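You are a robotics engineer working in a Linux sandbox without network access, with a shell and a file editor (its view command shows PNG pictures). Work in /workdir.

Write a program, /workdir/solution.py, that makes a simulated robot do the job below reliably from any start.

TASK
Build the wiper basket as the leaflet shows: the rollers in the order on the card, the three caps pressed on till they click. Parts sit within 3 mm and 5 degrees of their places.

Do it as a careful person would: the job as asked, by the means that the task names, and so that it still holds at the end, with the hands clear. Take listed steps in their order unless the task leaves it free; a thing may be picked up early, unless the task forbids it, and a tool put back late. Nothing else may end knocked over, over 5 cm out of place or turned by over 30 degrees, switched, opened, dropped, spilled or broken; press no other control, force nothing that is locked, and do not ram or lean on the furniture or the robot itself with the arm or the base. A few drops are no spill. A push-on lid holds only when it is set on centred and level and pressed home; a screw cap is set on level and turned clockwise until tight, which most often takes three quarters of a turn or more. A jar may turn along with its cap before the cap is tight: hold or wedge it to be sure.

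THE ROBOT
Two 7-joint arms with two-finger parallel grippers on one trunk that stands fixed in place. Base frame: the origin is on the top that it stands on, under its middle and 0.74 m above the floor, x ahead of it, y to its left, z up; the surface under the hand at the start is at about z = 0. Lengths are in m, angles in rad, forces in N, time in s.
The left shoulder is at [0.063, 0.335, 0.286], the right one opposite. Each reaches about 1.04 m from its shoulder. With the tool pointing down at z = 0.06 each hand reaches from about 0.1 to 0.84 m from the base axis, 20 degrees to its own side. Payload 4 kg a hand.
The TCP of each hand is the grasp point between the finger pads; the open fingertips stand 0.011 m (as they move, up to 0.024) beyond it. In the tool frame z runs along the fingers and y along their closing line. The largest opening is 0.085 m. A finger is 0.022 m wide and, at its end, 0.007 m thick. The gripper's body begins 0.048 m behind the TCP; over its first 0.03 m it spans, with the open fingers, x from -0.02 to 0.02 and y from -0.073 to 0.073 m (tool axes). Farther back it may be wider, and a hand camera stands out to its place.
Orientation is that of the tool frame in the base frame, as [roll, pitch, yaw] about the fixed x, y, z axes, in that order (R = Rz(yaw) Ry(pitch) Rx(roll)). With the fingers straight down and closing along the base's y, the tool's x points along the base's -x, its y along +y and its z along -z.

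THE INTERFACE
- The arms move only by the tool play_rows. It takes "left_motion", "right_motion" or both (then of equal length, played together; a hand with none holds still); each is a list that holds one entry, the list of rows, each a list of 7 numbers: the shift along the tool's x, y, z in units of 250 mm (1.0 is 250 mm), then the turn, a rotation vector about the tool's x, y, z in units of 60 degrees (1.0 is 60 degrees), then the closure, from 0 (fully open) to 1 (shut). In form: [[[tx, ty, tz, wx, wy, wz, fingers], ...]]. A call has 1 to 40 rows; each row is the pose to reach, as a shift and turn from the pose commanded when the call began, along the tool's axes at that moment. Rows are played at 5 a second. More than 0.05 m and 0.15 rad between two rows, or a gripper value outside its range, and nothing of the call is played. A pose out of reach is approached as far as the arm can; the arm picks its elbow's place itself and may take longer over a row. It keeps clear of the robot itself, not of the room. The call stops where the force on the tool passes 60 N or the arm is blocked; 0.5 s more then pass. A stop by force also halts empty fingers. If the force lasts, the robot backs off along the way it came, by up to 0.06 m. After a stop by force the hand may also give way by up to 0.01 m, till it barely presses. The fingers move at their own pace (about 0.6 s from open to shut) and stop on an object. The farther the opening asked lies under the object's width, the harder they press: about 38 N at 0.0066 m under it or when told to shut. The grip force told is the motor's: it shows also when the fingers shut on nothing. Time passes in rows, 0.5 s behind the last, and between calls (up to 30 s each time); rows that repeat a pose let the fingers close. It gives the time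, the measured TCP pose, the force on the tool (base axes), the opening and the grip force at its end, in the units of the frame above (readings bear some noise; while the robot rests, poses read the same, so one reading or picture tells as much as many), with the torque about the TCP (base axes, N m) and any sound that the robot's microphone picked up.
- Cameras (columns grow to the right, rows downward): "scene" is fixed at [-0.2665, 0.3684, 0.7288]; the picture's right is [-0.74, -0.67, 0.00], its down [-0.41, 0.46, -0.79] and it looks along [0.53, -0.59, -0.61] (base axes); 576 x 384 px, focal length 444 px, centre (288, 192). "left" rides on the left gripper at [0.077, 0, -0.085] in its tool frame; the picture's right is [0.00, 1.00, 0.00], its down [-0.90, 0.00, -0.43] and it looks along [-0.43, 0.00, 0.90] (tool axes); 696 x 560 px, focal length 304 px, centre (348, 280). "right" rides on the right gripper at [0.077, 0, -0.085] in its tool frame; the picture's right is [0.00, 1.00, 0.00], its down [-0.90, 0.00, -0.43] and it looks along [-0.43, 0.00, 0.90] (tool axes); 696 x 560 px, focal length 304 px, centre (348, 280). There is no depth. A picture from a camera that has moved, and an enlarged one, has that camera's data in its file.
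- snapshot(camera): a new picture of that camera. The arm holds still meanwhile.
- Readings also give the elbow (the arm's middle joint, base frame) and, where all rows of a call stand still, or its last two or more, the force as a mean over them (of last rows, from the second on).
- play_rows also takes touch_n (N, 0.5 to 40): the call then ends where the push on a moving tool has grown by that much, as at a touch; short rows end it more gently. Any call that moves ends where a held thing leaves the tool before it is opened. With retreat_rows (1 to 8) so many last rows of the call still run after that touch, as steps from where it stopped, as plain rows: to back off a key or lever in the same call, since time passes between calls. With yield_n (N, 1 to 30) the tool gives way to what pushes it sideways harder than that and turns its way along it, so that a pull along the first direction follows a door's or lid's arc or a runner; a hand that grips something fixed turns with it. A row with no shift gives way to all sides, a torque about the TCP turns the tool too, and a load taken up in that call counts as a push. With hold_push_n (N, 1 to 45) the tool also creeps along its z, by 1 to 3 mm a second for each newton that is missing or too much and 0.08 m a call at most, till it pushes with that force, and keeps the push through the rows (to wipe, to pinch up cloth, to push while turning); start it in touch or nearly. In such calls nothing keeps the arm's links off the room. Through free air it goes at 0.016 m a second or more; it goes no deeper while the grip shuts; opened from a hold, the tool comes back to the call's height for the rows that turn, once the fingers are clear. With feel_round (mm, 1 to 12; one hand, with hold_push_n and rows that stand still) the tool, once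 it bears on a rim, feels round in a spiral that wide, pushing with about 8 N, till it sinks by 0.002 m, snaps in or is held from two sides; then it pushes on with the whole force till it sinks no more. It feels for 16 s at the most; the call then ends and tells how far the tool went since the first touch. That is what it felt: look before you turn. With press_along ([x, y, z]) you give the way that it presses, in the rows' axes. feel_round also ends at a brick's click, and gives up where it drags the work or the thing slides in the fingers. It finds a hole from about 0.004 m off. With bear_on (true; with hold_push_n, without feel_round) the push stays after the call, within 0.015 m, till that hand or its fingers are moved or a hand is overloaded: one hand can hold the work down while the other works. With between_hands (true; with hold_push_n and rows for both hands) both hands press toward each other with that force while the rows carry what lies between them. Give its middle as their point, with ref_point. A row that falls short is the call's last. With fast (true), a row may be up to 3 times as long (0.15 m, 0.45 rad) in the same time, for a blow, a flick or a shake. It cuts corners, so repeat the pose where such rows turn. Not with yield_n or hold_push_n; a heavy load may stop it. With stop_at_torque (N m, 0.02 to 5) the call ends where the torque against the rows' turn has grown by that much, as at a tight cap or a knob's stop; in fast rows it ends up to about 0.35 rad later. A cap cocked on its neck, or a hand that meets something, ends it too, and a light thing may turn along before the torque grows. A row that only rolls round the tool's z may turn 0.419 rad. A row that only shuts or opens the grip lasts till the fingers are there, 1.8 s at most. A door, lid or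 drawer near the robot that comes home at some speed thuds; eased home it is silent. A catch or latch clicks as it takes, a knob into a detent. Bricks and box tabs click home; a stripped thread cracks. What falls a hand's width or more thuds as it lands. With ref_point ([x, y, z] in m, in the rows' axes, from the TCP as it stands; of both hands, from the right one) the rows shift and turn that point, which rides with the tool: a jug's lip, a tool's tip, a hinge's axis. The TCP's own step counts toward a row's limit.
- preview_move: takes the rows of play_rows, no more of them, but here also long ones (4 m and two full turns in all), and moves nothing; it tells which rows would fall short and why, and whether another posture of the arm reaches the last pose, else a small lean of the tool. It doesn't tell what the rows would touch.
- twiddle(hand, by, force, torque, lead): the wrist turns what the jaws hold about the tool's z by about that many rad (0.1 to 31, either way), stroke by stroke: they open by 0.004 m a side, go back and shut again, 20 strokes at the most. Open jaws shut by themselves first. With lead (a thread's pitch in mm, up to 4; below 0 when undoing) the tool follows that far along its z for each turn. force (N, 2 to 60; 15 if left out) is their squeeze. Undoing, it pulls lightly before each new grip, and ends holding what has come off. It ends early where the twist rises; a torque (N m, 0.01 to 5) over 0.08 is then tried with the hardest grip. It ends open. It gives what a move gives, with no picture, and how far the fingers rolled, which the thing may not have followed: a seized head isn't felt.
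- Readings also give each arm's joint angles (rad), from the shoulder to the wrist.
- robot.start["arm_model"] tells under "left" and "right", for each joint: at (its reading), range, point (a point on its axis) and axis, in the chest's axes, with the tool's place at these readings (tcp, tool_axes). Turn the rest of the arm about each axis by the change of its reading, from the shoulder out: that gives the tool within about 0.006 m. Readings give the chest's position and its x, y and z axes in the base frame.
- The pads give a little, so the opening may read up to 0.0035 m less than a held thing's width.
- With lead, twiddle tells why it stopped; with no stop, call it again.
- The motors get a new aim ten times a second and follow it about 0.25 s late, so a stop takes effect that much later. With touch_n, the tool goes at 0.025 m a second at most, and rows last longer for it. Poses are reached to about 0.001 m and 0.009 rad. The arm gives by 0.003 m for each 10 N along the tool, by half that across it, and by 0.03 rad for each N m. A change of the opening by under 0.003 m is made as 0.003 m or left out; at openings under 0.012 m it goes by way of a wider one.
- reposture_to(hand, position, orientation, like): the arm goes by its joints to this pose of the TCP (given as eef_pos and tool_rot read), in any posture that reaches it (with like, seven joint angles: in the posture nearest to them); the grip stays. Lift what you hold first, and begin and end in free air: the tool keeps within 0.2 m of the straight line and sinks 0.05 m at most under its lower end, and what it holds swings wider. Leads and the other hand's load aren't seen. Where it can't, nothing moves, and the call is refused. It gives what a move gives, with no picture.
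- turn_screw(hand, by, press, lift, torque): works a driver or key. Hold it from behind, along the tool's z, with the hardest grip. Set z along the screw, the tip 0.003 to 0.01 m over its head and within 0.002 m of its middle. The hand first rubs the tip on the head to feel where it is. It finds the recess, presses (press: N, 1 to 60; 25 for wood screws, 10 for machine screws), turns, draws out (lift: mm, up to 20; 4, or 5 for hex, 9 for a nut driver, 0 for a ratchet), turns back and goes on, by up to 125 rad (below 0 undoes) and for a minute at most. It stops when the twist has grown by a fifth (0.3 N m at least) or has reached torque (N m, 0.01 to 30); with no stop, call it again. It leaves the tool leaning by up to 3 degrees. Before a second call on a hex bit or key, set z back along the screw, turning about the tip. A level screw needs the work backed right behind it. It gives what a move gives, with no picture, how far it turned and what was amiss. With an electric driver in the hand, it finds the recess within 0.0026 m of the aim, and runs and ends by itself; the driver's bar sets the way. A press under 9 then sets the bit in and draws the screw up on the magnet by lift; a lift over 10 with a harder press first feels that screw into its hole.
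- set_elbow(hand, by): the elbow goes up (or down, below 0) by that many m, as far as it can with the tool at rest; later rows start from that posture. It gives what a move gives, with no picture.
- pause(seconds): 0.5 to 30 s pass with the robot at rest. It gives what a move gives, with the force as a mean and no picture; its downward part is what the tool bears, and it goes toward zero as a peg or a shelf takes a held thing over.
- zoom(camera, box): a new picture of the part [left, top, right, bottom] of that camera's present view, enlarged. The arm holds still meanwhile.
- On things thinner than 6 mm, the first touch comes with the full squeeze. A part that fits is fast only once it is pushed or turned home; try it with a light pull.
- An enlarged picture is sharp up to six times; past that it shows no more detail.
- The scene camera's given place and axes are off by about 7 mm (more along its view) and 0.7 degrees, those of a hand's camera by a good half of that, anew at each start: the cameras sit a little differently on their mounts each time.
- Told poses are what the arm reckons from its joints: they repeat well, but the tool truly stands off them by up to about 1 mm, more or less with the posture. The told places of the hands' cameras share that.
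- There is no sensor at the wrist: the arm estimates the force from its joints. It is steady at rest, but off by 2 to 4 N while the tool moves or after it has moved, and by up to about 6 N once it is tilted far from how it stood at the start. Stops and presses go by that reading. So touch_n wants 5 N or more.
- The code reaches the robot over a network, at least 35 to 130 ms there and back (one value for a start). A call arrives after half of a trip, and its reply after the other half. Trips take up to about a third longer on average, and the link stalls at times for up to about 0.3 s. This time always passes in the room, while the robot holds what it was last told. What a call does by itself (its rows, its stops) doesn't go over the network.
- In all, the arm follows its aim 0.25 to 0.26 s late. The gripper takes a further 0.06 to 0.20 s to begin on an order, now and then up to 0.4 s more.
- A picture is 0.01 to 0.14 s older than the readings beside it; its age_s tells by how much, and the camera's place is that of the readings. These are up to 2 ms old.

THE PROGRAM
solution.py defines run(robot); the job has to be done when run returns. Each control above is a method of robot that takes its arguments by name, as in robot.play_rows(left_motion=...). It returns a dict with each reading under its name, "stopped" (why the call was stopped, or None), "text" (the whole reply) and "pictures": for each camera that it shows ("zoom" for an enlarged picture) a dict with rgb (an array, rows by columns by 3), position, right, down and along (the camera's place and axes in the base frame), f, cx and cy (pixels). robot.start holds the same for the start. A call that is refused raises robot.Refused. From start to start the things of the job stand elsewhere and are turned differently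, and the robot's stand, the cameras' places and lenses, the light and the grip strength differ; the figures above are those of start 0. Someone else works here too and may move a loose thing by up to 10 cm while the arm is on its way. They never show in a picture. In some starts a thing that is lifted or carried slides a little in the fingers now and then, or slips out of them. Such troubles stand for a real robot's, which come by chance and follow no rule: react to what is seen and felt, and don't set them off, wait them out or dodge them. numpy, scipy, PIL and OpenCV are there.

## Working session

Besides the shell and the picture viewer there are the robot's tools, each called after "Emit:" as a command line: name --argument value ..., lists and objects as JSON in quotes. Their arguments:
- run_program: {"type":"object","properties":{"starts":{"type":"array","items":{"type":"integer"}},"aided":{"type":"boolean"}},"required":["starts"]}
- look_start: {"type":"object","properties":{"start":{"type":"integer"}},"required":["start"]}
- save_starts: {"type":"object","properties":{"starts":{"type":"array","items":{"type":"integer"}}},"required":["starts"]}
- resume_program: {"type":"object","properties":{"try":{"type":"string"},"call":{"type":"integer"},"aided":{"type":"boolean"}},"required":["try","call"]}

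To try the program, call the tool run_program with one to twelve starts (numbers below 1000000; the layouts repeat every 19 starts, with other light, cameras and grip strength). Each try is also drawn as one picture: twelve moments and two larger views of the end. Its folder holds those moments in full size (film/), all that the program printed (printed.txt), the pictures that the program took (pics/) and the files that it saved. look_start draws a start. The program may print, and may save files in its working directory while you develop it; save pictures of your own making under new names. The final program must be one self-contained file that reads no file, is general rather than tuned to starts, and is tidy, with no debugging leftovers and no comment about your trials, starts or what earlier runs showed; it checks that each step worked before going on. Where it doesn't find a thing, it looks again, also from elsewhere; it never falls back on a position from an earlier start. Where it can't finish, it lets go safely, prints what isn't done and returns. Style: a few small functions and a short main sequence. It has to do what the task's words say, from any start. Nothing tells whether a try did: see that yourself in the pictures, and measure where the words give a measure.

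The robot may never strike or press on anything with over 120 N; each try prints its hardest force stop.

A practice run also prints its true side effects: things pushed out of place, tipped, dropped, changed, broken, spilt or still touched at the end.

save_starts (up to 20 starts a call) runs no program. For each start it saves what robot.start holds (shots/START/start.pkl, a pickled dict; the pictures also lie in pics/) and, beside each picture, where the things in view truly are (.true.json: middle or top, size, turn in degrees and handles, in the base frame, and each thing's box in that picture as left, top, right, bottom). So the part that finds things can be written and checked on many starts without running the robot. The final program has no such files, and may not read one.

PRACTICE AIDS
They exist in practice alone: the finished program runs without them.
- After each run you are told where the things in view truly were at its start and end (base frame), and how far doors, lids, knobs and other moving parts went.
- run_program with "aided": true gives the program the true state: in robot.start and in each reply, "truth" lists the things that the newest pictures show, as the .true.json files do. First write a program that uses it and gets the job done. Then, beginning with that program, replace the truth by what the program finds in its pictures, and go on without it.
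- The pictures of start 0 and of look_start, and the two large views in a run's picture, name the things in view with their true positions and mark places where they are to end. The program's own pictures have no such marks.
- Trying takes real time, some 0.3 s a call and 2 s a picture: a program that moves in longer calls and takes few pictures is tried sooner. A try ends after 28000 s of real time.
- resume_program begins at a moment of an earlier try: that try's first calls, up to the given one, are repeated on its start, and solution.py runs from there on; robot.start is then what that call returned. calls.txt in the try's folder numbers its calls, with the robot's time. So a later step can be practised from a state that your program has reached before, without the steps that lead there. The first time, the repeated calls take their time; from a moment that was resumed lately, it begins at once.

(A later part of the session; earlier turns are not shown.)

```bash
cd /workdir/dev && ls -la . src && cat build.sh final.py && wc -l src/* && cat wrap.py
```

```text
.:
total 802352
drwxr-xr-x 6 agent agent      4096 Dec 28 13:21 .
drwxr-xr-x 9 agent agent      4096 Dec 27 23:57 ..
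-rw-r--r-- 1 agent agent       626 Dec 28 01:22 a1.py
-rw-r--r-- 1 agent agent       674 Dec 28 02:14 a10.py
-rw-r--r-- 1 agent agent       479 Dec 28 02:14 a11.py
-rw-r--r-- 1 agent agent       780 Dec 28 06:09 a12.py
-rw-r--r-- 1 agent agent       437 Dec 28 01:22 a2.py
-rw-r--r-- 1 agent agent       550 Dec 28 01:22 a3.py
-rw-r--r-- 1 agent agent       794 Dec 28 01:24 a4.py
-rw-r--r-- 1 agent agent       816 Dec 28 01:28 a5.py
-rw-r--r-- 1 agent agent       492 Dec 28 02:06 a6.py
-rw-r--r-- 1 agent agent       522 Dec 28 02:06 a7.py
-rw-r--r-- 1 agent agent       785 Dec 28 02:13 a8.py
-rw-r--r-- 1 agent agent       654 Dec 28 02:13 a9.py
-rw-r--r-- 1 agent agent 295066098 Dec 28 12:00 am.pkl
-rw-r--r-- 1 agent agent      1557 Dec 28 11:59 am.py
-rw-r--r-- 1 agent agent    171797 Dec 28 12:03 am2.pkl
-rw-r--r-- 1 agent agent      1025 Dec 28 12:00 am2.py
-rw-r--r-- 1 agent agent       858 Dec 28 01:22 an.py
-rw-r--r-- 1 agent agent      1186 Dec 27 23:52 bases.pkl
-rwxr-xr-x 1 agent agent       131 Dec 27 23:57 build.sh
-rw-r--r-- 1 agent agent       305 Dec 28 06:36 c2.py
-rw-r--r-- 1 agent agent       196 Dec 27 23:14 cal0_left.pkl
-rw-r--r-- 1 agent agent     15993 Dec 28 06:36 cast.pkl
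-rw-r--r-- 1 agent agent      1061 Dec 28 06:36 cast.py
-rw-r--r-- 1 agent agent       619 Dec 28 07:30 cb.py
-rw-r--r-- 1 agent agent      1613 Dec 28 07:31 cb2.py
-rw-r--r-- 1 agent agent      1561 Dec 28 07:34 cb3.py
-rw-r--r-- 1 agent agent      1323 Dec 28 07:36 cb4.py
-rw-r--r-- 1 agent agent      2196 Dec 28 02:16 drop.py
-rw-r--r-- 1 agent agent 252511896 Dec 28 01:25 ds.pkl
-rw-r--r-- 1 agent agent      1936 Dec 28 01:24 ds.py
-rw-r--r-- 1 agent agent       809 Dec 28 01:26 ds2.py
-rw-r--r-- 1 agent agent       900 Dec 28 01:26 ds3.py
-rw-r--r-- 1 agent agent       883 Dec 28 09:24 ds4.py
-rw-r--r-- 1 agent agent      1187 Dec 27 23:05 e1.py
-rw-r--r-- 1 agent agent      2143 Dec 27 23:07 e2.py
-rw-r--r-- 1 agent agent      2135 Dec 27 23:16 e3.py
-rw-r--r-- 1 agent agent       542 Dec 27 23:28 e4.py
-rw-r--r-- 1 agent agent     10804 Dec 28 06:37 e5.py
-rw-r--r-- 1 agent agent       781 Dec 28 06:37 e6.py
-rw-r--r-- 1 agent agent      2778 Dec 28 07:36 e7.py
-rw-r--r-- 1 agent agent      3112 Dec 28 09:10 e8.py
-rw-r--r-- 1 agent agent      1367 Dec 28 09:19 e9.py
-rw-r--r-- 1 agent agent       236 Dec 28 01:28 ed.py
-rw-r--r-- 1 agent agent       454 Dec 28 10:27 final.py
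-rw-r--r-- 1 agent agent     50599 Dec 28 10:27 final_019.py
-rw-r--r-- 1 agent agent         5 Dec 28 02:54 fl.out
-rw-r--r-- 1 agent agent 135595872 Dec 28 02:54 fl.pkl
-rw-r--r-- 1 agent agent      3479 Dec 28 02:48 fl.py
-rw-r--r-- 1 agent agent       559 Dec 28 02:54 fl2.py
-rw-r--r-- 1 agent agent       834 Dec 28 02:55 fl3.py
-rw-r--r-- 1 agent agent      1434 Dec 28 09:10 fl4.py
-rw-r--r-- 1 agent agent   1240606 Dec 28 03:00 fl5.pkl
-rw-r--r-- 1 agent agent      1422 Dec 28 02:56 fl5.py
-rw-r--r-- 1 agent agent   1551627 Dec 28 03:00 fl6.pkl
-rw-r--r-- 1 agent agent      2281 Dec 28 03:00 fl6.py
-rw-r--r-- 1 agent agent       765 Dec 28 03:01 fl7.py
-rw-r--r-- 1 agent agent      1804 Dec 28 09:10 fl8.py
-rw-r--r-- 1 agent agent  27323180 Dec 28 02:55 flc.pkl
-rw-r--r-- 1 agent agent      2540 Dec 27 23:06 kin0.py
-rw-r--r-- 1 agent agent      3045 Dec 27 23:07 lib0.py
-rw-r--r-- 1 agent agent      1475 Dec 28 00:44 mock.py
-rw-r--r-- 1 agent agent       476 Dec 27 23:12 mont.py
-rw-r--r-- 1 agent agent      1076 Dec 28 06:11 oe.py
-rw-r--r-- 1 agent agent      1378 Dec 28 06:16 oe2.py
-rw-r--r-- 1 agent agent      1613 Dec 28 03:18 pl.py
-rw-r--r-- 1 agent agent      1444 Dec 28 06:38 pl2.py
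-rw-r--r-- 1 agent agent       748 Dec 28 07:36 pl3.py
-rw-r--r-- 1 agent agent       791 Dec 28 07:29 pl4.py
-rw-r--r-- 1 agent agent       692 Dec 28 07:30 pl5.py
-rw-r--r-- 1 agent agent       479 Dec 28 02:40 prof.py
-rw-r--r-- 1 agent agent   4094792 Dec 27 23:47 rows.pkl
-rw-r--r-- 1 agent agent  41827569 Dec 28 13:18 sc.pkl
-rw-r--r-- 1 agent agent      1332 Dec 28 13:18 sc.py
-rw-r--r-- 1 agent agent      1352 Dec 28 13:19 sc2.py
-rw-r--r-- 1 agent agent      1347 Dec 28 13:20 sc3.py
-rwxr-xr-x 1 agent agent       190 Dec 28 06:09 show.sh
drwxr-xr-x 2 agent agent      4096 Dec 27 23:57 src
drwxr-xr-x 2 agent agent      4096 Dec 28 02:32 src_009
drwxr-xr-x 2 agent agent      4096 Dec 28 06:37 src_011
drwxr-xr-x 2 agent agent      4096 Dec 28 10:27 src_018
-rw-r--r-- 1 agent agent      3132 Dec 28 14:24 t.py
-rw-r--r-- 1 agent agent      1005 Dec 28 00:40 t2.py
-rw-r--r-- 1 agent agent       416 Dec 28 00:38 tt.py
-rw-r--r-- 1 agent agent      2072 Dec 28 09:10 tv.py
-rw-r--r-- 1 agent agent      1786 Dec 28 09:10 util.py
-rw-r--r-- 1 agent agent       731 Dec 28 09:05 v1.py
-rw-r--r-- 1 agent agent       859 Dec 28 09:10 v2.py
-rw-r--r-- 1 agent agent       578 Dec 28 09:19 v3.py
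-rw-r--r-- 1 agent agent      1104 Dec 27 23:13 vis0.py
-rw-r--r-- 1 agent agent      1865 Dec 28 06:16 wb.py
-rw-r--r-- 1 agent agent  61775640 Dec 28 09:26 wbk.pkl
-rw-r--r-- 1 agent agent      2558 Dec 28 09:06 wbk.py
-rw-r--r-- 1 agent agent      1087 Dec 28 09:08 wbk2.py
-rw-r--r-- 1 agent agent      1366 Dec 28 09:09 wbk3.py
-rw-r--r-- 1 agent agent      3861 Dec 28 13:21 wrap.py

src:
total 76
drwxr-xr-x 2 agent agent 4096 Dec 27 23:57 .
drwxr-xr-x 6 agent agent 4096 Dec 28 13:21 ..
-rw-r--r-- 1 agent agent 5195 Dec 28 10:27 a_head.py
-rw-r--r-- 1 agent agent 6505 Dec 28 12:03 b_parts.py
-rw-r--r-- 1 agent agent 6373 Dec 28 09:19 c_view.py
-rw-r--r-- 1 agent agent 9890 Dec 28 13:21 d_arm.py
-rw-r--r-- 1 agent agent 7020 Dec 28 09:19 e_bench.py
-rw-r--r-- 1 agent agent 8644 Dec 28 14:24 f_look.py
-rw-r--r-- 1 agent agent 9878 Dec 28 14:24 g_job.py
#!/bin/sh
cd /workdir/dev && cat src/*.py wrap.py > ../solution.py && python3 -m py_compile ../solution.py && wc -l ../solution.py
import glob,re
s=''.join(open(f).read() for f in sorted(glob.glob('/workdir/dev/src/*.py')))
s=''.join(l for l in s.splitlines(True) if not l.lstrip().startswith('note('))
s=re.sub(r'\n+(# -{20,} .*)\n+',r'\n\n\n\1\n\n',s).rstrip()+'\n'
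open('/workdir/solution.py','w').write(s)
compile(s,'s','exec')
print(len(s.splitlines()),'lines; long:',[i+1 for i,l in enumerate(s.splitlines()) if len(l)>120], 'note' , [l for l in s.splitlines() if 'note(' in l])
  132 src/a_head.py
  115 src/b_parts.py
  127 src/c_view.py
  189 src/d_arm.py
  129 src/e_bench.py
  180 src/f_look.py
  213 src/g_job.py
 1085 total

import pickle as _pk, time as _tm, traceback as _tb
INJECT = False
ALWAYS = True
LATE = True
class _Disk(list):
    f = None
    def append(s, e):
        s.f = s.f or open('log.pkl', 'wb'); _pk.dump(e, s.f); s.f.flush(); list.append(s, (e[0], 0, 0, e[3]))
class _Log:
    def __init__(s, robot):
        s._r, s.start, s.Refused, s.log = robot, robot.start, robot.Refused, _Disk()
        s.inject, s.fuse, s.had = INJECT, None, False
        s.rng = np.random.default_rng(int(robot.start['pictures']['left']['rgb'].sum())); s.left = 5
        s.log.append(('start', {}, s._strip(robot.start), 0))
    def _drop(s, kw):
        key = next(k for k in kw if k.endswith('_motion')); rows = np.array(kw[key][0]); side = key[:-7]
        if s.fuse is not None and (len(kw) > 1 or rows[0, 6] < 1): s.fuse = None
        if s.fuse is not None:
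            if s.fuse < len(rows):
                rows = np.r_[rows[:s.fuse + 1], rows[[s.fuse] * 3]]; rows[max(0, s.fuse - 1):, 6] = 0.3; s.fuse = None
                s._r.play_rows(**{key: [rows.tolist()]}); s._r.pause(seconds=1)
                r = s._r.play_rows(**{key: [[[0] * 6 + [1]]]}); note('INJECTED', r[side + '_eef_pos']); return r
            s.fuse -= len(rows)
        r = s._r.play_rows(**kw); has = rows[-1, 6] == 1 and r[side + '_opening'] > 0.01
        if has and not s.had and s.left and s.rng.random() < (0.45 if r[side + '_opening'] < 0.022 else 0.22):
            s.fuse = int(s.rng.integers(2, 14)); s.left -= 1
        s.had = has
        return r
    def _late(s, kw):
        key = next(k for k in kw if k.endswith('_motion')); rows = np.array(kw[key][0]); side = key[:-7]
        if kw.get('touch_n') == 12 and s.left and s.rng.random() < 0.2:
            s.left -= 1; n = int(s.rng.integers(0, len(rows)))
            rows = np.r_[rows[:n + 1], rows[[n] * 3]] * np.r_[[s.rng.uniform(0.2, 1)] * 6, 1]; rows[n + 1:, 6] = 0.6
            r = s._r.play_rows(**{**kw, key: [rows[:n + 1].tolist()]})
            s._r.play_rows(**{key: [[[0] * 6 + [0.6]]]}); s._r.pause(seconds=0.5)
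            r = s._r.play_rows(**{key: [[[0] * 6 + [1]]]}); note('INJECTED', r[side + '_eef_pos'], r[side + '_opening']); return {**r, 'stopped': 'the held thing left the tool'}
        return s._r.play_rows(**kw)
    def _strip(s, r):
        r = dict(r)
        if r.get('pictures'):
            r['pictures'] = {k: {**p, 'rgb': cv2.imencode('.png', p['rgb'])[1].tobytes()} for k, p in r['pictures'].items()}
        return r
    def __getattr__(s, name):
        def call(**kw):
            t = _tm.time()
            try: r = s._late(kw) if name == 'play_rows' and LATE else s._drop(kw) if name == 'play_rows' and s.inject else getattr(s._r, name)(**kw)
            except s.Refused as e:
                s.log.append((name, kw, str(e), _tm.time() - t)); note('refused', name, e); raise
            s.log.append((name, kw, s._strip(r), _tm.time() - t))
            if (r.get('stopped') and 'as much as was asked' not in r['stopped']) or r.get('heard'): note('  EVENT', name, r.get('t'), r.get('heard', ''), str(r.get('stopped'))[:100])
            return r
        return call
_run = run
def run(robot):
    global _ROBOT
    _ROBOT = r = _Log(robot); t = _tm.time()
    try: _run(r)
    except Exception as e: note(_tb.format_exc()); print('EXC', repr(e)[:100])
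    print('done', any('DONE' in n for n in _NOTES), 'injected', sum('INJECTED' in n for n in _NOTES), 'set down', sum('set down' in n for n in _NOTES), 'troubles', sum('TROUBLE' in n for n in _NOTES), 'MB', __import__('resource').getrusage(0).ru_maxrss // 1024)
_NOTES = []
def note(*a):
    _NOTES.append(' '.join(map(str, [f'[{len(_ROBOT.log) - 1}]', *[np.round(x, 4) if isinstance(x, (np.ndarray, float, np.floating)) else x for x in a]])))
    open('notes.txt', 'a').write(_NOTES[-1] + '\n')
np.set_printoptions(suppress=True, linewidth=200)
```

```bash
cd /workdir/dev && python3 final.py && sed -n 1,420p ../solution.py
```

```text
1065 lines; long: [] note []
"""Builds the wiper basket: lower rollers, middle ring, upper rollers, spider, caps.

Poses are 4 x 4 matrices in the base frame. A part's own frame lies in the middle of its foot, z up.
"""
from contextlib import suppress
from dataclasses import dataclass
from functools import cache, cached_property, lru_cache
from itertools import permutations, product
from typing import NamedTuple

import cv2
import numpy as np
from numpy import pi, radians
from numpy.linalg import inv, norm
from scipy.optimize import least_squares
from scipy.spatial.transform import Rotation

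ROD_CIRCLE, ROD_TOP, FIRST_SEAT = 0.045, 0.1645, 0.020
THIRDS, AROUND = radians([0, 120, 240]), radians(np.arange(0, 360, 15))
PINCH = 0.012            # from the TCP to the spot of the pads that holds a part
PAD = 0.0175             # the least height of that spot when the hand leans
FULL_OPENING = 0.0853
TRAVEL_HEIGHT = 0.26     # a held part clears the rods when the TCP is this high
CARD_LEAN = radians(30)
TILES = [(x + shift, y + shift, 0) for shift in (0, 0.1) for y in (0, -0.22, 0.22, -0.44, 0.44, -0.66)
         for x in (-0.19, 0.03)]      # where the table is searched, from the base
STANDS = [(0, 0, 0.052, 0.15), (0.048, 0, 0.036, 0.125), (-0.06, 0, 0.07, 1.0),     # the robot's own posts:
          (0.063, 0.335, 0.05, 0.36), (0.063, -0.335, 0.05, 0.36)]                  # x, y, radius and top
BLUE = np.array([-1, 0, 1])
SLIPPED = 'the part slipped from the fingers'


class Trouble(Exception):
    """A step did not work out."""


# ---------------------------------------------------------------- geometry

def pose(position=(0, 0, 0), rotvec=(0, 0, 0)):
    """One pose or a stack of them."""
    position, turn = np.asarray(position, float), Rotation.from_rotvec(rotvec).as_matrix()
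    T = np.zeros(np.broadcast_shapes(position.shape[:-1], turn.shape[:-2]) + (4, 4))
    T[..., :3, :3], T[..., :3, 3], T[..., 3, 3] = turn, position, 1
    return T


def spun(yaw, position=(0, 0, 0)):
    return pose(position, np.multiply.outer(yaw, [0, 0, 1.0]))


def raised(T, height):
    return pose([0, 0, height]) @ T


def lifted(T):
    """The pose from which a hand comes straight down to T."""
    height = np.clip(TRAVEL_HEIGHT - T[..., 2, 3], 0, 0.07)
    return pose(np.multiply.outer(height, [0, 0, 1.0])) @ T


def between(a, b, share):
    change = inv(a) @ b
    return a @ pose(share * place(change), share * rotvec_of(change))


def place(T):
    return T[..., :3, 3]


def yaw_of(T):
    return np.arctan2(T[..., 1, 0], T[..., 0, 0])


def rotvec_of(T):
    return Rotation.from_matrix(T[..., :3, :3]).as_rotvec()


def carry(T, points):
    return points @ np.swapaxes(T[..., :3, :3], -1, -2) + T[..., None, :3, 3]


def polar(radius, angle, z=0.0):
    return np.stack(np.broadcast_arrays(radius * np.cos(angle), radius * np.sin(angle), z), -1)


def leaning(lean):
    """The tool with its pinch at the origin and its fingers leaning toward +x, camera uppermost."""
    return pose(rotvec=[0, -lean, 0]) @ pose(rotvec=[pi, 0, 0]) @ pose([0, 0, -PINCH])


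def circle(radius, z, centre=(0, 0), count=32):
    """A piece of outline: pairs of points that lie close together on an edge."""
    angle = np.linspace(0, 2 * pi, count, endpoint=False) - pi / 2
    return np.stack([polar(radius, angle, z), polar(radius, angle + 0.01, z)], 1) + [*centre, 0]


def line(a, b, count=12):
    share = np.linspace(0, 1, count)[:, None, None] + [[0], [0.01]]
    return a + share * np.subtract(b, a)


def threefold(*pieces):
    return np.concatenate([carry(spun(angle), np.concatenate(pieces)) for angle in THIRDS])


def hand_blocks(opening):
    """The hand as convex blocks in the tool frame, each given by two rectangles (x0, x1, y0, y1, z)."""
    y, tip = opening / 2, 0.0245 - 1.85 * opening ** 2
    finger = [[(-.011, .011, y, y + .007, tip), (-.011, .011, y, y + .017, tip - .036)],
              [(-.015, .015, y, y + .024, tip - .036), (-.02, .02, .006, .064 + .1 * y, -.07)]]
    other = [[(x0, x1, -y0, -y1, z) for x0, x1, y0, y1, z in block] for block in finger]
    body = [[(-.018, .018, -.03, .03, -.048), (-.038, .038, -.045, .045, -.1)],
            [(-.056, -.03, -.02, .02, -.08), (-.056, -.03, -.02, .02, -.122)],
            [(-.04, .04, -.04, .04, -.1), (-.047, .047, -.047, .047, -.35)],
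            [(.064, .1, -.016, .016, -.086), (.04, .104, -.016, .016, -.122)],
            [(.04, .095, -.048, .048, -.138), (.04, .095, -.048, .048, -.165)]]
    return np.array([[[[(r[i], r[j], r[4]) for i in (0, 1)] for j in (2, 3)] for r in block]
                     for block in finger + other + body])


@cache
def hand_points(opening):
    """Points spread over the faces of the hand's blocks, equally many for any opening."""
    points = []
    for block, usual in zip(hand_blocks(opening), hand_blocks(0.035)):
        shares = [np.linspace(0, 1, min(12, 2 + int(norm(np.diff(usual, axis=k), axis=-1).max() / 0.009)))
                  for k in range(3)]
        grid = np.einsum('ai,bj,ck,ijkd->abcd', *[np.c_[1 - s, s] for s in shares], block)
        grid[1:-1, 1:-1, 1:-1] = np.nan
        points.append(grid[np.isfinite(grid[..., 0])])
    return np.concatenate(points)


# ---------------------------------------------------------------- parts

class Grasp(NamedTuple):
    pose: np.ndarray              # of the tool, in the part's frame
    width: float                  # between the fingers
    toll: float = 0.0             # how much it is disliked
    tumbles: bool = False         # whether it serves to turn a fallen part by a right angle


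@dataclass(eq=False)
class Kind:
    """A kind of part in one way of lying."""
    name: str
    height: float                 # of its round top face, or of its axis if it lies on its side
    rims: tuple                   # radii of that face's edges
    rests: float = 0.0            # the height of its foot where it waits
    details: np.ndarray = None    # further edges, which tell how it is turned
    bulk: tuple = ()              # upright cylinders (x, y, radius, height) that enclose it
    grasps: tuple = ()
    fallen: tuple = ()            # the kinds that it becomes when it topples
    gripped: list = None          # the edges that show best in the hand, if they are not its outline

    @cached_property
    def outline(self):
        return np.concatenate([*self.rounds, *([] if self.details is None else [self.details])])

    @cached_property
    def rounds(self):
        return [circle(r, self.height, count=24 + int(700 * r)) for r in self.rims]

    @cached_property
    def marks(self):
        """The outlines by which it is first spotted from above."""
        return [np.concatenate(self.rounds)] if self.rims else [carry(spun(a), self.details) for a in AROUND[:12]]


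def on_side(name, length, width, rests, ribs, taper=0.0):
    """A cylinder that lies along x, its foot ahead. It is ribbed, or else tapered at its head and shaded lengthwise."""
    r, half = width / 2 - 0.0004 * (ribs > 1), length / 2
    pieces = [circle(r - taper, half)[2:15], circle(r, -half)[2:15],
              *(circle(r, z, count=24)[3:10] for z in np.linspace(-half, half, ribs + 1)[1:-1]),
              *(line((0, y, -half), (0, y, half - taper), 2 + int(length / 0.002)) for y in (r, -r))]
    for side in (1, -1) if taper else ():
        pieces += [line((0, side * r, half - taper), (0, side * (r - taper), half), 4),
                   line(*polar(r, side * 0.6, np.array([-0.6, 0.6]) * half), 7)]
    edges = carry(pose([0, 0, r], [0, -pi / 2, 0]), np.concatenate(pieces))
    slanted = pose([half - max(PAD, 0.7 * length), 0, PAD]) @ leaning(pi / 4)
    grasps = [Grasp(spun(yaw) @ slanted, width, tumbles=True) for yaw in (0, pi)[:1 if taper else 2]]
    for lean, turns in product(radians([0, 22, 45]), range(4)):
        pinch = 0.002 + 0.0114 * np.cos(lean) + 0.011 * np.sin(lean)
        grasps.append(Grasp(spun(turns * pi / 2, [0, 0, pinch]) @ leaning(lean), (width, length)[turns % 2], 7))
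    bulk = [(x, 0, width / 2, width) for x in np.linspace(-0.7 * half, 0.7 * half, 4)]
    return Kind(f'fallen {name}', r, (), rests, edges, bulk, grasps)


def standing(name, height, rims, rests, width, pinch, details=None, arms=(), **more):
    """A part that is held by a round body, best at a lean of 40 degrees: the camera is then straight above it."""
    grasps = [Grasp(spun(yaw, [0, 0, pinch]) @ leaning(lean), width, toll)
              for lean, toll in zip(radians([40, 31, 52]), (0, 4, 9)) for yaw in AROUND]
    return Kind(name, height, rims, rests, details, [(0, 0, width / 2, height), *arms], grasps, **more)


def roller(name, length, pinch):
    fallen = on_side(name, length, 0.024, 0.004, round(length / 0.005))
    gripped = [circle(0.012, length - 0.001), circle(0.01115, length), circle(0.00555, length, count=27),
               circle(0.00455, 0.001)]
    return standing(name, length, (0.0118, 0.0047), 0.004, 0.024, pinch, fallen=(fallen,), gripped=gripped)


ROD_TIPS = threefold(circle(0.0033, ROD_TOP, (ROD_CIRCLE, 0)))
PLATE = np.array([(x * 0.077, y * 0.079, 0.0135) for x, y in ((1, 1), (-1, 1), (-1, -1), (1, -1))])
BASE = Kind('base', FIRST_SEAT, (0.0357, 0.0545), details=np.concatenate([
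    *map(line, PLATE, np.roll(PLATE, 1, 0), [24] * 4), ROD_TIPS,
    *(circle(0.00465, 0.016, np.sign(corner[:2]) * [0.066, 0.068], 20) for corner in PLATE),
    threefold(circle(0.0065, 0.0135, (0.066, 0), 20), circle(0.00465, 0.028, (-0.063, 0), 20))]))
WHITE, BLACK = roller('white roller', 0.04, 0.037), roller('black roller', 0.02, 0.0185)
UPENDED_CAP = Kind('upended cap', 0.017, (0.009, 0.0045), 0.0, None, [(0, 0, 0.009, 0.017)], [
    Grasp(spun(yaw) @ pose([0.009 - PAD, 0, PAD]) @ leaning(pi / 4), 0.018, tumbles=True) for yaw in AROUND])
CAP = standing('cap', 0.017, (0.008,), 0.0, 0.018, 0.0185, gripped=[circle(0.007, 0.017), circle(0.009, 0.015)],
               fallen=(UPENDED_CAP, on_side('cap', 0.017, 0.018, 0.0, 1, 0.002)))
RING = Kind('middle ring', 0.006, (0.03565, 0.05425), 0.012, threefold(circle(0.00505, 0.006, (ROD_CIRCLE, 0))),
            [(0, 0, 0.055, 0.006)], [Grasp(spun(third) @ spun(yaw, [-0.0447, 0, 0.005]) @ leaning(0), 0.0207)
                                     for third in THIRDS for yaw in (pi / 2, -pi / 2)])
SPIDER = standing('spider', 0.028, (0.01155, 0.0057), 0.0, 0.024, 0.025, threefold(
    circle(0.0052, 0.006, (ROD_CIRCLE, 0)), circle(0.0095, 0.006, (ROD_CIRCLE, 0))[:17],
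    *(line((0.045, y * 0.0095, 0.006), (0.018, y * 0.0118, 0.006)) for y in (1, -1))),
    [(*polar(radius, angle)[:2], 0.011, 0.006) for radius in (0.02, 0.032, 0.044) for angle in THIRDS])
UPRIGHT = RING, SPIDER, WHITE, BLACK, CAP
SLANTED, TUMBLED = (pose([0, 0, PAD]) @ leaning(lean) for lean in (pi / 4, -pi / 4))    # a right angle apart

COLUMNS = np.array([0.0595, 0, -0.0595])
SHEET = pose([0, 0, 0.028], [0, CARD_LEAN - pi / 2, 0])    # the card's face: x up from its middle dot, y to the left
CARD = carry(SHEET, np.concatenate([piece for y in COLUMNS for piece in (
    circle(0.014, 0, (0, y)), *(line((0.03, y + side, 0), (0.2, y + side, 0)) for side in (0.0187, -0.0187)))]))


@dataclass(eq=False)
class Part:
    kind: Kind
    pose: np.ndarray
    match: float = 0.0

    def gap(self, T):
        return norm((place(self.pose) - place(T))[:2])

    def posts(self):
        """Upright cylinders (x, y, radius, top) that enclose it."""
        bulk = np.array(self.kind.bulk)
        x, y, top = carry(self.pose, bulk[:, [0, 1, 3]]).T
        return np.c_[x, y, bulk[:, 2], top]

    def covers(self, other):
        posts = self.posts()
        return (norm(posts[:, :2] - place(other.pose)[:2], axis=1) < posts[:, 2] + 0.006).any()


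# ---------------------------------------------------------------- pictures

def blurred(rgb, blur):
    return cv2.GaussianBlur(np.float32(rgb), (0, 0), blur)


def edge_field(rgb):
    """Per pixel the edge's strength (0 to 1) times the cosine and sine of twice its normal's angle."""
    smooth = blurred(rgb, 0.7)
    gx, gy = cv2.Scharr(smooth, -1, 1, 0) / 32, cv2.Scharr(smooth, -1, 0, 1) / 32
    field = np.dstack([(gx * gx - gy * gy).mean(2), (2 * gx * gy).mean(2)])
    size = np.sqrt(norm(field, axis=2, keepdims=True)) + 1e-3
    return field / (size * (size + 8))


def stencil(outline, step):
    """An outline seen from above, as a small edge field."""
    half = int(abs(outline[..., :2]).max() / step) + 4
    field, cells = np.zeros((2 * half + 1, 2 * half + 1, 2)), (outline[:, 0, 1::-1] / step).round().astype(int)
    np.add.at(field, tuple(cells.T + half), across(*(outline[:, 1] - outline[:, 0])[:, :2].T))
    return cv2.GaussianBlur(field, (0, 0), 1) / len(outline)


def across(dx, dy):
    """The edge field's value for a full edge along that direction."""
    return np.stack([dy * dy - dx * dx, -2 * dx * dy], -1) / (dx * dx + dy * dy + 1e-18)[..., None]


def sample(image, pixels):
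    flat = pixels.reshape(-1, pixels.shape[-2], 2).astype(np.float32)
    return np.float32(cv2.remap(image, flat, None, cv2.INTER_LINEAR)).reshape(pixels.shape[:-1] + image.shape[2:])


class View:
    """A picture together with the pose of its camera."""

    def __init__(self, picture, correction=np.eye(4)):
        self.rgb = np.ascontiguousarray(picture['rgb'])
        self.told = pose(picture['position'])
        self.told[:3, :3] = np.array([picture[axis] for axis in ('right', 'down', 'along')]).T
        self.camera = self.told @ correction
        self.f, self.centre = picture['f'], np.array([picture['cx'], picture['cy']]) - 0.5
        self.clear = np.ones(self.rgb.shape[:2], np.uint8)

    def project(self, points):
        local = (points - place(self.camera)) @ self.camera[:3, :3]
        return self.f * local[..., :2] / np.maximum(local[..., 2:], 1e-3) + self.centre

    def at_height(self, pixels, z):
        rays = np.c_[(pixels - self.centre) / self.f, np.ones(len(pixels))] @ self.camera[:3, :3].T
        return place(self.camera) + rays * (z - self.camera[2, 3]) / np.minimum(rays[:, 2:], -1e-3)

    def hide(self, corners):
        """Marks what a convex body covers."""
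        hull = cv2.convexHull(self.project(corners.reshape(-1, 3)).round().astype(np.int32))
        cv2.fillConvexPoly(self.clear, hull, 0)

    def shows(self, points):
        return sample(self.clear, self.project(points))

    def colours(self, points):
        return sample(self.rgb, self.project(points))

    @lru_cache(maxsize=1)
    def edges(self):
        return edge_field(self.rgb)

    @cached_property
    def bare(self):
        """Where the picture shows the bare green table."""
        red, green, blue = cv2.split(blurred(self.rgb, 1))
        excess = (2 * green - red - blue) / (green + 20)
        usual = np.median(np.append(excess[excess > 0.07], 0.15))
        return cv2.erode((excess > 0.55 * usual) * self.clear, np.ones((3, 3)))

    def match(self, outline, poses):
        """How well the unhidden outline lies on the picture's edges (-1 to 1), for each pose."""
        pixels, ahead = (self.project(carry(poses, outline[:, k])) for k in (0, 1))
        agreement = (sample(self.edges(), pixels) * across(*np.moveaxis(ahead - pixels, -1, 0))).sum(-1)
        weight = sample(self.clear, pixels)
        return (agreement * weight).sum(-1) / np.maximum(weight.sum(-1), 0.35 * len(outline))

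    def fit(self, outline, guess, shift, depth=0.0, yaw=0.0, tilt=0.0, rounds=16):
        """The best pose near the guess, and its match. The arguments tell how unsure the guess is."""
        middle = carry(guess, outline[:, 0]).mean(0)
        ray = middle - place(self.camera)
        axes = np.array([[shift, 0, 0], [0, shift, 0], depth * ray / norm(ray)])

        def moved(x):
            return pose(middle + x[..., :3] @ axes, x[..., 3:] * [tilt, tilt, yaw]) @ pose(-middle) @ guess

        random, mean = np.random.default_rng(0), np.zeros(6)
        trials = random.normal(size=(2000, 6))
        for _ in range(rounds):
            merit = self.match(outline, moved(trials)) - 0.002 * (trials ** 2).sum(1)
            best = trials[np.argsort(merit)[-25:]]
            spread = (best - mean).T @ (best - mean) / len(best)
            mean = best.mean(0)
            trials = random.multivariate_normal(mean, spread, 250)
        return moved(mean), float(self.match(outline, moved(mean)))

    def search(self, kind, centre, reach):
        """What may be parts of a kind within reach of a place."""
        size, z = abs(kind.marks[0][..., :2]).max(), kind.rests + kind.height
        step = 0.0007 + min(kind.rims, default=0.01) / 50
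        span = np.arange(-reach - size, reach + size, step)
        grid = np.stack(np.broadcast_arrays(centre[0] + span, centre[1] + span[:, None], z), -1)
        edges = edge_field(self.colours(grid)) * cv2.erode(self.shows(grid), np.ones((5, 5)))[..., None]
        votes = np.max([sum(cv2.filter2D(edges[..., k], -1, pattern[..., k]) for k in (0, 1))
                        for pattern in (stencil(mark, step) for mark in kind.marks)], 0)
        peaks = np.argwhere((votes == cv2.dilate(votes, np.ones((15, 15)))) & (votes > 0.08))
        turns = spun(radians(np.arange(-180, 180, 2)))
        for row, column in sorted(peaks, key=lambda peak: -votes[tuple(peak)])[:30]:
            T = pose(grid[row, column] - [0, 0, kind.height])
            if kind.details is None:
                yield Part(kind, T, self.match(kind.outline, T))
                continue
            if kind.rims:
                poses = pose(np.outer([-0.025, 0, 0.025], grid[row, column] - place(self.camera)))[:, None] @ T @ turns
            else:
                poses = T @ turns @ pose(np.outer(np.arange(-4, 5), [0.0025, 0, 0]))[:, None]
            poses = poses.reshape(-1, 4, 4)
            matches = self.match(kind.outline, poses)
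            for turn in (0, pi)[:1 if kind.rims else 2] if matches.max() > 0.22 else ():
                guess = poses[matches.argmax()] @ spun(turn)
                yield Part(kind, *self.fit(kind.outline, guess, 0.002, 0.005 * bool(kind.rims), 0.03))


# ---------------------------------------------------------------- arms

class Chain:
    """The kinematics of one arm, for many postures at once."""

    def __init__(self, start, side):
        model, chest = start['arm_model'][side], pose(start['chest position'])
        chest[:3, :3] = np.array(start['chest axes']).T
        self.rest, (self.low, self.high) = np.array(model['at']), np.array(model['range']).T
        self.points, self.axes = carry(chest, np.array(model['point'])), np.array(model['axis']) @ chest[:3, :3].T
        self.tool = pose(model['tcp'])
        self.tool[:3, :3] = np.array(model['tool_axes']).T
        self.tool = chest @ self.tool
        self.foot, self.shoulder = self.points[0] * [1, 1, 0], self.points[1]

    def forward(self, q):
        """The tool's pose, and each joint's point and axis."""
        T, points, axes = pose(np.zeros((len(q), 3))), [], []
        for angle, point, axis in zip((q - self.rest).T, self.points, self.axes):
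            points.append(T[:, :3, :3] @ point + place(T))
            axes.append(T[:, :3, :3] @ axis)
            T = T @ pose(point, np.outer(angle, axis)) @ pose(-point)
        return T @ self.tool, np.stack(points, 1), np.stack(axes, 1)

    def crowding(self, q):
        """How far each joint is into the last half radian of its range."""
        return np.maximum(q - self.high + 0.5, 0) + np.minimum(q - self.low - 0.5, 0)

    def inverse(self, goals, q, steps=25, ease=0.0):
        """Postures near q that reach the goals, and whether they do. Ease draws them off the joints' ends."""
        for step in range(steps):
            T, points, axes = self.forward(q)
            error = np.c_[place(goals) - place(T), 0.3 * rotvec_of(goals @ inv(T))]
            Jt = np.concatenate([np.cross(axes, place(T)[:, None] - points), 0.3 * axes], 2)
            wish = -ease * (step < steps - 8) * (3 * self.crowding(q) + q * [0, 0, 1, 0, 0, 0, 0])
            left = error - np.einsum('nji,nj->ni', Jt, wish)
            change = wish + (Jt @ np.linalg.solve(Jt.swapaxes(1, 2) @ Jt + 1e-4 * np.eye(6), left[..., None]))[..., 0]
            change /= np.maximum(1, abs(change).max(1, keepdims=True) / 0.3)
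            q = np.clip(q + change, self.low + 0.06, self.high - 0.06)
        return q, norm(error, axis=1) < 1e-3

    def solve(self, goals):
        """Elbow-up postures for the goals, and whether they reach them."""
```

```bash
cd /workdir/dev && sed -n 420,760p ../solution.py
```

```text
        """Elbow-up postures for the goals, and whether they reach them."""
        reach = place(goals) - 0.31 * goals[:, :3, 2] - self.shoulder
        q = np.tile([0, 0.6, 0, 1.5, 0, 0, 0.0], (len(goals), 1))
        q[:, 0] = np.arctan2(reach[:, 1], reach[:, 0]) * self.axes[0, 2]
        T, _, axes = self.forward(q)
        wrist = np.stack([np.cross(axes[:, 5], axes[:, 4]), axes[:, 5], axes[:, 4]], 2)
        q[:, 4:] = Rotation.from_matrix(wrist.swapaxes(1, 2) @ (goals @ inv(T))[:, :3, :3] @ wrist).as_euler('ZYZ')
        return self.inverse(goals, q, 45, ease=0.15)

    def awkwardness(self, q):
        """A cost for joints near their ends, a straight wrist, and a wrist near the other arm."""
        wrist = self.forward(q)[1][:, 5]
        near = np.maximum(0.28 - norm((wrist - self.foot * [1, -1, 0])[:, :2], axis=1), 0)
        straight = np.maximum(0.6 - q[:, 5], 0)
        return (12 * (self.crowding(q) ** 2).sum(1) + 2 * q[:, 2] ** 2 + 0.2 * q[:, 4] ** 2
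                + 20 * straight ** 2 + 1000 * near ** 2)


class Arm:
    """One arm with its gripper and camera."""

    def __init__(self, robot, side):
        self.robot, self.side, self.chain = robot, side, Chain(robot.start, side)
        self.correction = np.eye(4)      # from the camera's told pose to its true one
        self.closure, self.heard = 0.0, ''
        self.held = None                 # the part in the fingers, with its pose in the tool frame
        self.grasp = None                # how that part was taken
        self.read(robot.start)
        self.lens = View(robot.start['pictures'][side])
        self.mount = inv(self.tool) @ self.lens.told

    def read(self, reply, aim=None):
        """Takes in the readings. The commanded pose is the aim where that was reached, else the measured one."""
        turn = Rotation.from_euler('xyz', reply[self.side + '_tool_rot'])
        self.tool = self.commanded = pose(reply[self.side + '_eef_pos'], turn.as_rotvec())
        self.joints = np.array(reply[self.side + '_joint angles'])
        self.opening = reply[self.side + '_opening']
        self.heard += str(reply.get('heard') or '')
        if aim is not None and not reply['stopped'] and norm(place(aim) - place(self.tool)) < 0.002:
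            self.commanded = between(aim, self.tool, 0.25)
        if self.held and self.opening < 0.6 * self.grasp.width:
            self.held = None
            return SLIPPED
        return reply['stopped']

    def rows(self, poses):
        change = inv(self.commanded) @ poses
        rows = np.c_[place(change) / 0.25, rotvec_of(change) / (pi / 3), np.full(len(poses), self.closure)]
        return {self.side + '_motion': [rows.tolist()]}

    def play(self, *goals, **options):
        """Goes through the goals in straight lines. Returns why it stopped short, if it did."""
        path = [self.commanded]
        for goal in goals:
            change = inv(path[-1]) @ goal
            count = 1 + int(max(norm(place(change)) / 0.04, norm(rotvec_of(change)) / 0.115))
            path += list(between(path[-1], goal, np.linspace(0, 1, count + 1)[1:, None]))
        for first in range(1, len(path), 20):
            poses = np.array(path[first:first + 20])
            try:
                reply = self.robot.play_rows(**self.rows(poses), **options)
            except self.robot.Refused as refusal:
                return str(refusal)
            if stopped := self.read(reply, poses[-1]):
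                if stopped == SLIPPED:
                    self.grip(self.grasp.width + 0.008)      # the empty fingers may have shut on a rod
                return stopped
            if 'leant on' in reply['text']:
                return f'the {self.side} arm brushed something'

    def move(self, *goals):
        for path in (goals, goals[-1:]):
            if stopped := self.play(*path):
                raise Trouble(stopped)
            if norm(place(self.tool) - place(goals[-1])) < 0.006:
                return
        raise Trouble(f'the {self.side} arm fell short')

    def push(self, force, **options):
        """Presses straight down on what the hand touches."""
        if 'feel_round' in options:
            options['press_along'] = (-self.commanded[2, :3]).tolist()
        self.play(self.commanded, hold_push_n=force, **options)

    def can_move(self, *goals):
        return 'fall short' not in self.robot.preview_move(**self.rows(np.array(goals)))['text']

    def grip(self, opening, wait=True):
        """Sets the opening, at once or along with the next move."""
        self.closure = float(np.clip(1 - opening / FULL_OPENING, 0, 1))
        self.held = None
        if wait:
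            self.play(self.commanded)

    def above(self, T):
        """The pose at travel height over T, moved off the arm's own column."""
        out = (place(T) - self.chain.foot) * [1, 1, 0]
        shift = out * np.maximum(0, 0.25 / norm(out, axis=-1, keepdims=True) - 1)
        shift[..., 2] = np.maximum(0, TRAVEL_HEIGHT - T[..., 2, 3])
        return pose(shift) @ T

    def rise(self):
        if self.tool[2, 3] < TRAVEL_HEIGHT - 0.01:
            self.move(lifted(self.commanded), self.above(self.commanded))

    def travel(self, posture):
        """Goes to a posture along the joints' direct way, lifted clear of the card and the leaflet."""
        self.rise()
        count = 1 + int(abs(posture - self.joints).max() / 0.4)
        path = self.chain.forward(np.linspace(self.joints, posture, count + 1)[1:])[0]
        path[:-1, 2, 3] = np.maximum(path[:-1, 2, 3], TRAVEL_HEIGHT + 0.04)
        self.move(*path)
        if abs(posture - self.joints).max() > 0.3:
            self.reposture(path[-1], posture)

    def reposture(self, goal, posture):
        angles = Rotation.from_matrix(goal[:3, :3]).as_euler('xyz')
        with suppress(self.robot.Refused):
            reply = self.robot.reposture_to(hand=self.side, position=place(goal).tolist(),
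                                            orientation=angles.tolist(), like=posture.tolist())
            if stopped := self.read(reply, goal):
                raise Trouble(stopped)

    def park(self):
        """Turns the arm out to its own side."""
        out = np.sign(self.chain.foot[1]) * self.chain.axes[0, 2] * 1.35
        self.travel(np.array([out, 0.05, 0, 1.45, 0, 1.6, self.joints[6].clip(-2.5, 2.5)]))

    def view(self, picture=None):
        view = View(picture or self.robot.snapshot(camera=self.side)['pictures'][self.side], self.correction)
        for block in hand_blocks(self.opening)[:5]:
            view.hide(carry(self.tool, block))
        return view

    def close_up(self, target, radius):
        """A view of the target's surroundings alone: it is finer than a whole picture, and exposed for them."""
        lens, size = self.lens, np.array(self.lens.clear.shape[::-1])
        lens.camera = self.tool @ self.mount @ self.correction
        share = np.clip(2 * radius * lens.f / norm(target - place(lens.camera)) / size[1], 1 / 6, 1)
        corner = np.clip(lens.project(target) - share * size / 2, 0, (1 - share) * size)
        box = np.r_[corner, corner + share * size].round().tolist()
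        picture = self.robot.zoom(camera=self.side, box=box)['pictures']['zoom']
        scale = min(1, 1.5 * lens.f / picture['f'])
        rgb = cv2.resize(picture['rgb'], None, fx=scale, fy=scale, interpolation=cv2.INTER_AREA)
        return self.view({**picture, 'rgb': rgb, **{key: picture[key] * scale for key in ('f', 'cx', 'cy')}})


# ---------------------------------------------------------------- the bench

class Bench:
    """What is known of the table, and where a hand has room on it."""

    def __init__(self):
        self.base = None
        self.sheets = np.inf             # the x at which the card and the leaflet begin
        self.views, self.loose, self.built = [], [], []
        self.chosen, self.failed = np.eye(4), []     # the tool pose last planned for, and those that led to trouble
        self.refuted = []                # the supposed parts that could not be picked up

    def posts(self, spare):
        """Upright cylinders (x, y, radius, top) round all that is in a hand's way."""
        posts = list(STANDS)
        if self.base is not None:
            posts += [(x, y, 0.004, ROD_TOP) for x, y, _ in carry(self.base, polar(ROD_CIRCLE, THIRDS))]
            posts += [(x, y, 0.012, 0.028) for x, y, _ in carry(self.base, polar(0.063, THIRDS + pi))]
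            posts += [(*place(self.base)[:2], 0.077, FIRST_SEAT)]
            posts += [(x, y, 0.028, 0.016) for x, y, _ in carry(self.base, 0.055 * np.sign(PLATE))]
        posts += [post for part in self.loose + self.built for post in part.posts()]
        return np.array([post for post in posts if spare is None or norm(post[:2] - place(spare)[:2]) > 0.008])

    def hazard(self, points, spare=None):
        """A cost for each set of hand points: for nearing known things, and for leaving the room seen to be free."""
        points = points.astype(np.float32)
        x, y, z = np.moveaxis(points, -1, 0)
        room = np.full(len(points), 1.0)
        for px, py, radius, top in self.posts(spare):
            room = np.minimum(room, np.maximum(np.hypot(x - px, y - py) - radius, z - top).min(1))
        cost = 6 * np.clip(1 - room / 0.015, 0, 3) ** 2 + 30 * (room < 0.001) + 100 * (room < -0.005)
        for margin, weight, most in ((0.018, 0.05, 60), (0.004, 2.0, 200)):
            foot = np.stack([x + margin - z * np.tan(CARD_LEAN), y, 0 * z], -1)
            cost += np.minimum(weight * ((foot[..., 0] > self.sheets) * (z < 0.29) * self.unseen(foot)).sum(1), most)
        return cost + ((0.01 * (z < 0.13) + 0.04 * (z < 0.05) + 0.1 * (z < 0.015)) * self.unseen(points)).sum(1)

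    def unseen(self, points):
        """1 for the points behind which no view has shown the bare table."""
        return 1 - np.max([sample(view.bare, view.project(points)) for view in self.views], 0) if self.views else 0

    def has_room_for(self, part):
        """Whether a supposed part is on the table, and not on the base or a mere drawing on the leaflet."""
        off_base = abs(place(inv(self.base) @ part.pose)[:2]).max() > 0.083 and part.gap(self.base) < 0.58
        around = carry(part.pose, polar(0.03, AROUND))
        return off_base and (part.pose[0, 3] < self.sheets or self.unseen(around).mean() < 0.7)

    def doubts(self, part):
        """How often such a part could not be picked up in that place."""
        return sum(old.kind is part.kind and old.gap(part.pose) < 0.012 for old in self.refuted)

    def notice(self, view, centre, reach, kinds):
        """Takes note of the loose parts that a view shows. Of several in one place the likeliest is kept."""
        def rank(part):
            return part.kind in (RING, SPIDER), part.match - 0.15 * self.doubts(part)

        for kind in kinds:
            for part in view.search(kind, centre, reach):
                if self.has_room_for(part) and looks_right(view, part):
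                    rivals = [old for old in self.loose if old.covers(part) or part.covers(old)]
                    if all(rank(part) > rank(old) for old in rivals):
                        self.loose = [old for old in self.loose if old not in rivals] + [part]


def looks_right(view, part):
    """Whether a supposed part has the outline and the colour of its kind."""
    kind = part.kind
    if kind in (RING, SPIDER):
        return part.match > 0.55
    if view.shows(carry(part.pose, polar(0.017, AROUND, kind.height))).min() < 1:
        return False
    return kind is standing_kind(view, part) if kind.rims else lies_there(view, part)


def standing_kind(view, part):
    """The kind of roller or cap whose end face this looks like, if any."""
    core, bore, face, beside = (view.colours(carry(part.pose, polar(radius, AROUND, part.kind.height))) + 1
                                for radius in (0.002, 0.004, 0.0075, 0.017))
    if np.percentile([bore @ BLUE, face @ BLUE], 70, axis=1).max() > 30 + max(0, np.median(beside @ BLUE)):
        return None if part.match < 0.55 else CAP if core.mean() > face.mean() else UPENDED_CAP
    even = evenness(face) > 0.8
    core, face, beside = np.median([core, face, beside], 1)
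    contrast = face.mean() / beside.mean()
    if not (even and is_grey(face)):
        return None
    limit = 1.68 if not is_grey(beside) else 0.97 if beside.min() > 253 else 0.89    # on the table, or on a tray
    if face[1] < 150 or (contrast < limit and face[1] < 248):
        return BLACK if part.match > 0.47 else None
    least = 0.35 if contrast < 1.15 else 0.55        # on a bright tray only the bore has an edge
    return WHITE if part.match > least and core.mean() < 0.62 * face.mean() else None


def lies_there(view, part):
    """Whether a supposed part on its side shows its ribs and ends, and its colour between them."""
    kind = part.kind
    ridge = kind.details[abs(kind.details[:, 0, 1]) < 0.7 * kind.height]
    body = view.colours(carry(part.pose, ridge[:, 0] * [0.75, 1, 1])) + 1
    colour = np.median(body, 0)
    if part.match < 0.28 or view.match(ridge, part.pose) < 0.23 or evenness(body) < 0.37:
        return False
    if kind in CAP.fallen:
        return part.match > 0.45 and colour @ BLUE > 45
    return is_grey(colour) and (colour[1] > 125 if kind in WHITE.fallen else colour[1] < 85)


def evenness(colours):
    return np.divide(*np.percentile(colours.mean(1), [15, 85]))


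def is_grey(colour):
    red, green, blue = colour
    return -0.3 < (2 * green - red - blue) / green < 0.1 and abs(red - blue) < 0.3 * green


def assess(arm, bench, goals, openings, spare=None):
    """For each tool pose the cost of coming down on it (infinite if out of reach), and the posture above it."""
    tops, lows = arm.above(goals), lifted(goals)
    points = np.array([hand_points(opening) for opening in np.ravel(openings)])
    path = [(tops + lows) / 2, lows, goals]
    postures, works = arm.chain.solve(tops)
    q, strain = postures, arm.chain.awkwardness(postures)
    for stage in path:
        q, reached = arm.chain.inverse(stage, q, 10)
        works, strain = works & reached, np.maximum(strain, arm.chain.awkwardness(q))
    hazard = np.max([bench.hazard(carry(stage, points), spare) for stage in path[::2]], 0)
    repeats = sum(norm((goals - failed) * [1, 1, 1, 15], axis=(1, 2)) < 0.6 for failed in bench.failed)
    return np.where(works, strain + hazard + 4 * repeats + 0.5 * abs(postures - arm.joints).max(1), np.inf), postures


# ---------------------------------------------------------------- looking

def go_above(arm, bench, goals, openings=FULL_OPENING, spare=None, tolls=0):
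    """Travels to above the best of the tool poses and returns its index."""
    costs, postures = assess(arm, bench, goals, openings, spare)
    for index in np.argsort(costs + tolls)[:6]:
        aloft = goals[index][2, 3] > TRAVEL_HEIGHT - 0.001
        if costs[index] > (20 if aloft else 100):
            continue
        bench.chosen = goals[index]
        arm.travel(postures[index])
        if aloft or arm.can_move(lifted(goals[index]), goals[index]):
            return index
    raise Trouble('out of reach')


def look(arm, bench, target, lean, distance, yaws=AROUND):
    """A view from about that distance, with the target in its middle."""
    tools = spun(yaws) @ leaning(radians(lean))
    cameras = tools @ arm.mount
    go_above(arm, bench, arm.above(pose(target - place(cameras) - distance * cameras[:, :3, 2]) @ tools))
    return arm.view()


def base_in(view, centre, reach):
    found = max(view.search(BASE, centre, reach), key=lambda part: part.match, default=None)
    return found.pose if found and found.match > 0.38 else None


def find_base(arms, bench):
    """The base's rough pose, from the first pictures or else from further looks."""
    for arm in arms:
        if (base := base_in(arm.view(arm.robot.start['pictures'][arm.side]), place(arm.tool), 0.5)) is not None:
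            return base
    for arm in arms:
        arm.park()
    for arm in arms:
        for share in (0.3, 1.3):
            target = arm.chain.foot * share + [0.25, 0, 0]
            if (base := base_in(look(arm, bench, target, 13, 0.46), target, 0.4)) is not None:
                return base
        arm.park()
    raise Trouble('the base is nowhere to be seen')


def dot_order(colours):
    """The indices of the red, the yellow and the green one among three colours."""
    likeness = colours @ np.array([[1, -1, 0], [0.5, 0.5, -1], [-1, 1, 0]]).T
    return max(permutations(range(3)), key=lambda order: likeness[order, range(3)].sum())


def sight_base(arm, bench):
    """Views of the base from several sides, each with the pixels of the base's outline."""
    sights, sides = [], ((-75, 40, 1), (-45, 13, -1), (0, 13, 1), (0, 40, -1), (45, 13, 1), (75, 40, -1))
    for aside, (heading, lean, side) in product((0.055, -0.13, 0.16), sides):
        with suppress(Trouble):
            target = place(bench.base) + polar(aside * side, radians(heading + 90), 0.05)
            bench.views.append(look(arm, bench, target, lean, 0.33, radians(heading + np.arange(-20, 21, 10))))
            view = arm.close_up(place(bench.base) + [0, 0, 0.05], 0.14)
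            if (base := base_in(view, place(bench.base), 0.04)) is not None:
                base = view.fit(BASE.outline, base, 0.001, 0.003, 0.01, 0.015, rounds=30)[0]
                sights.append((view, view.project(carry(base, BASE.outline[:, 0]))))
        if len(sights) == 6:
            break
    if len(sights) < 4:
        raise Trouble('the base could not be measured')
```

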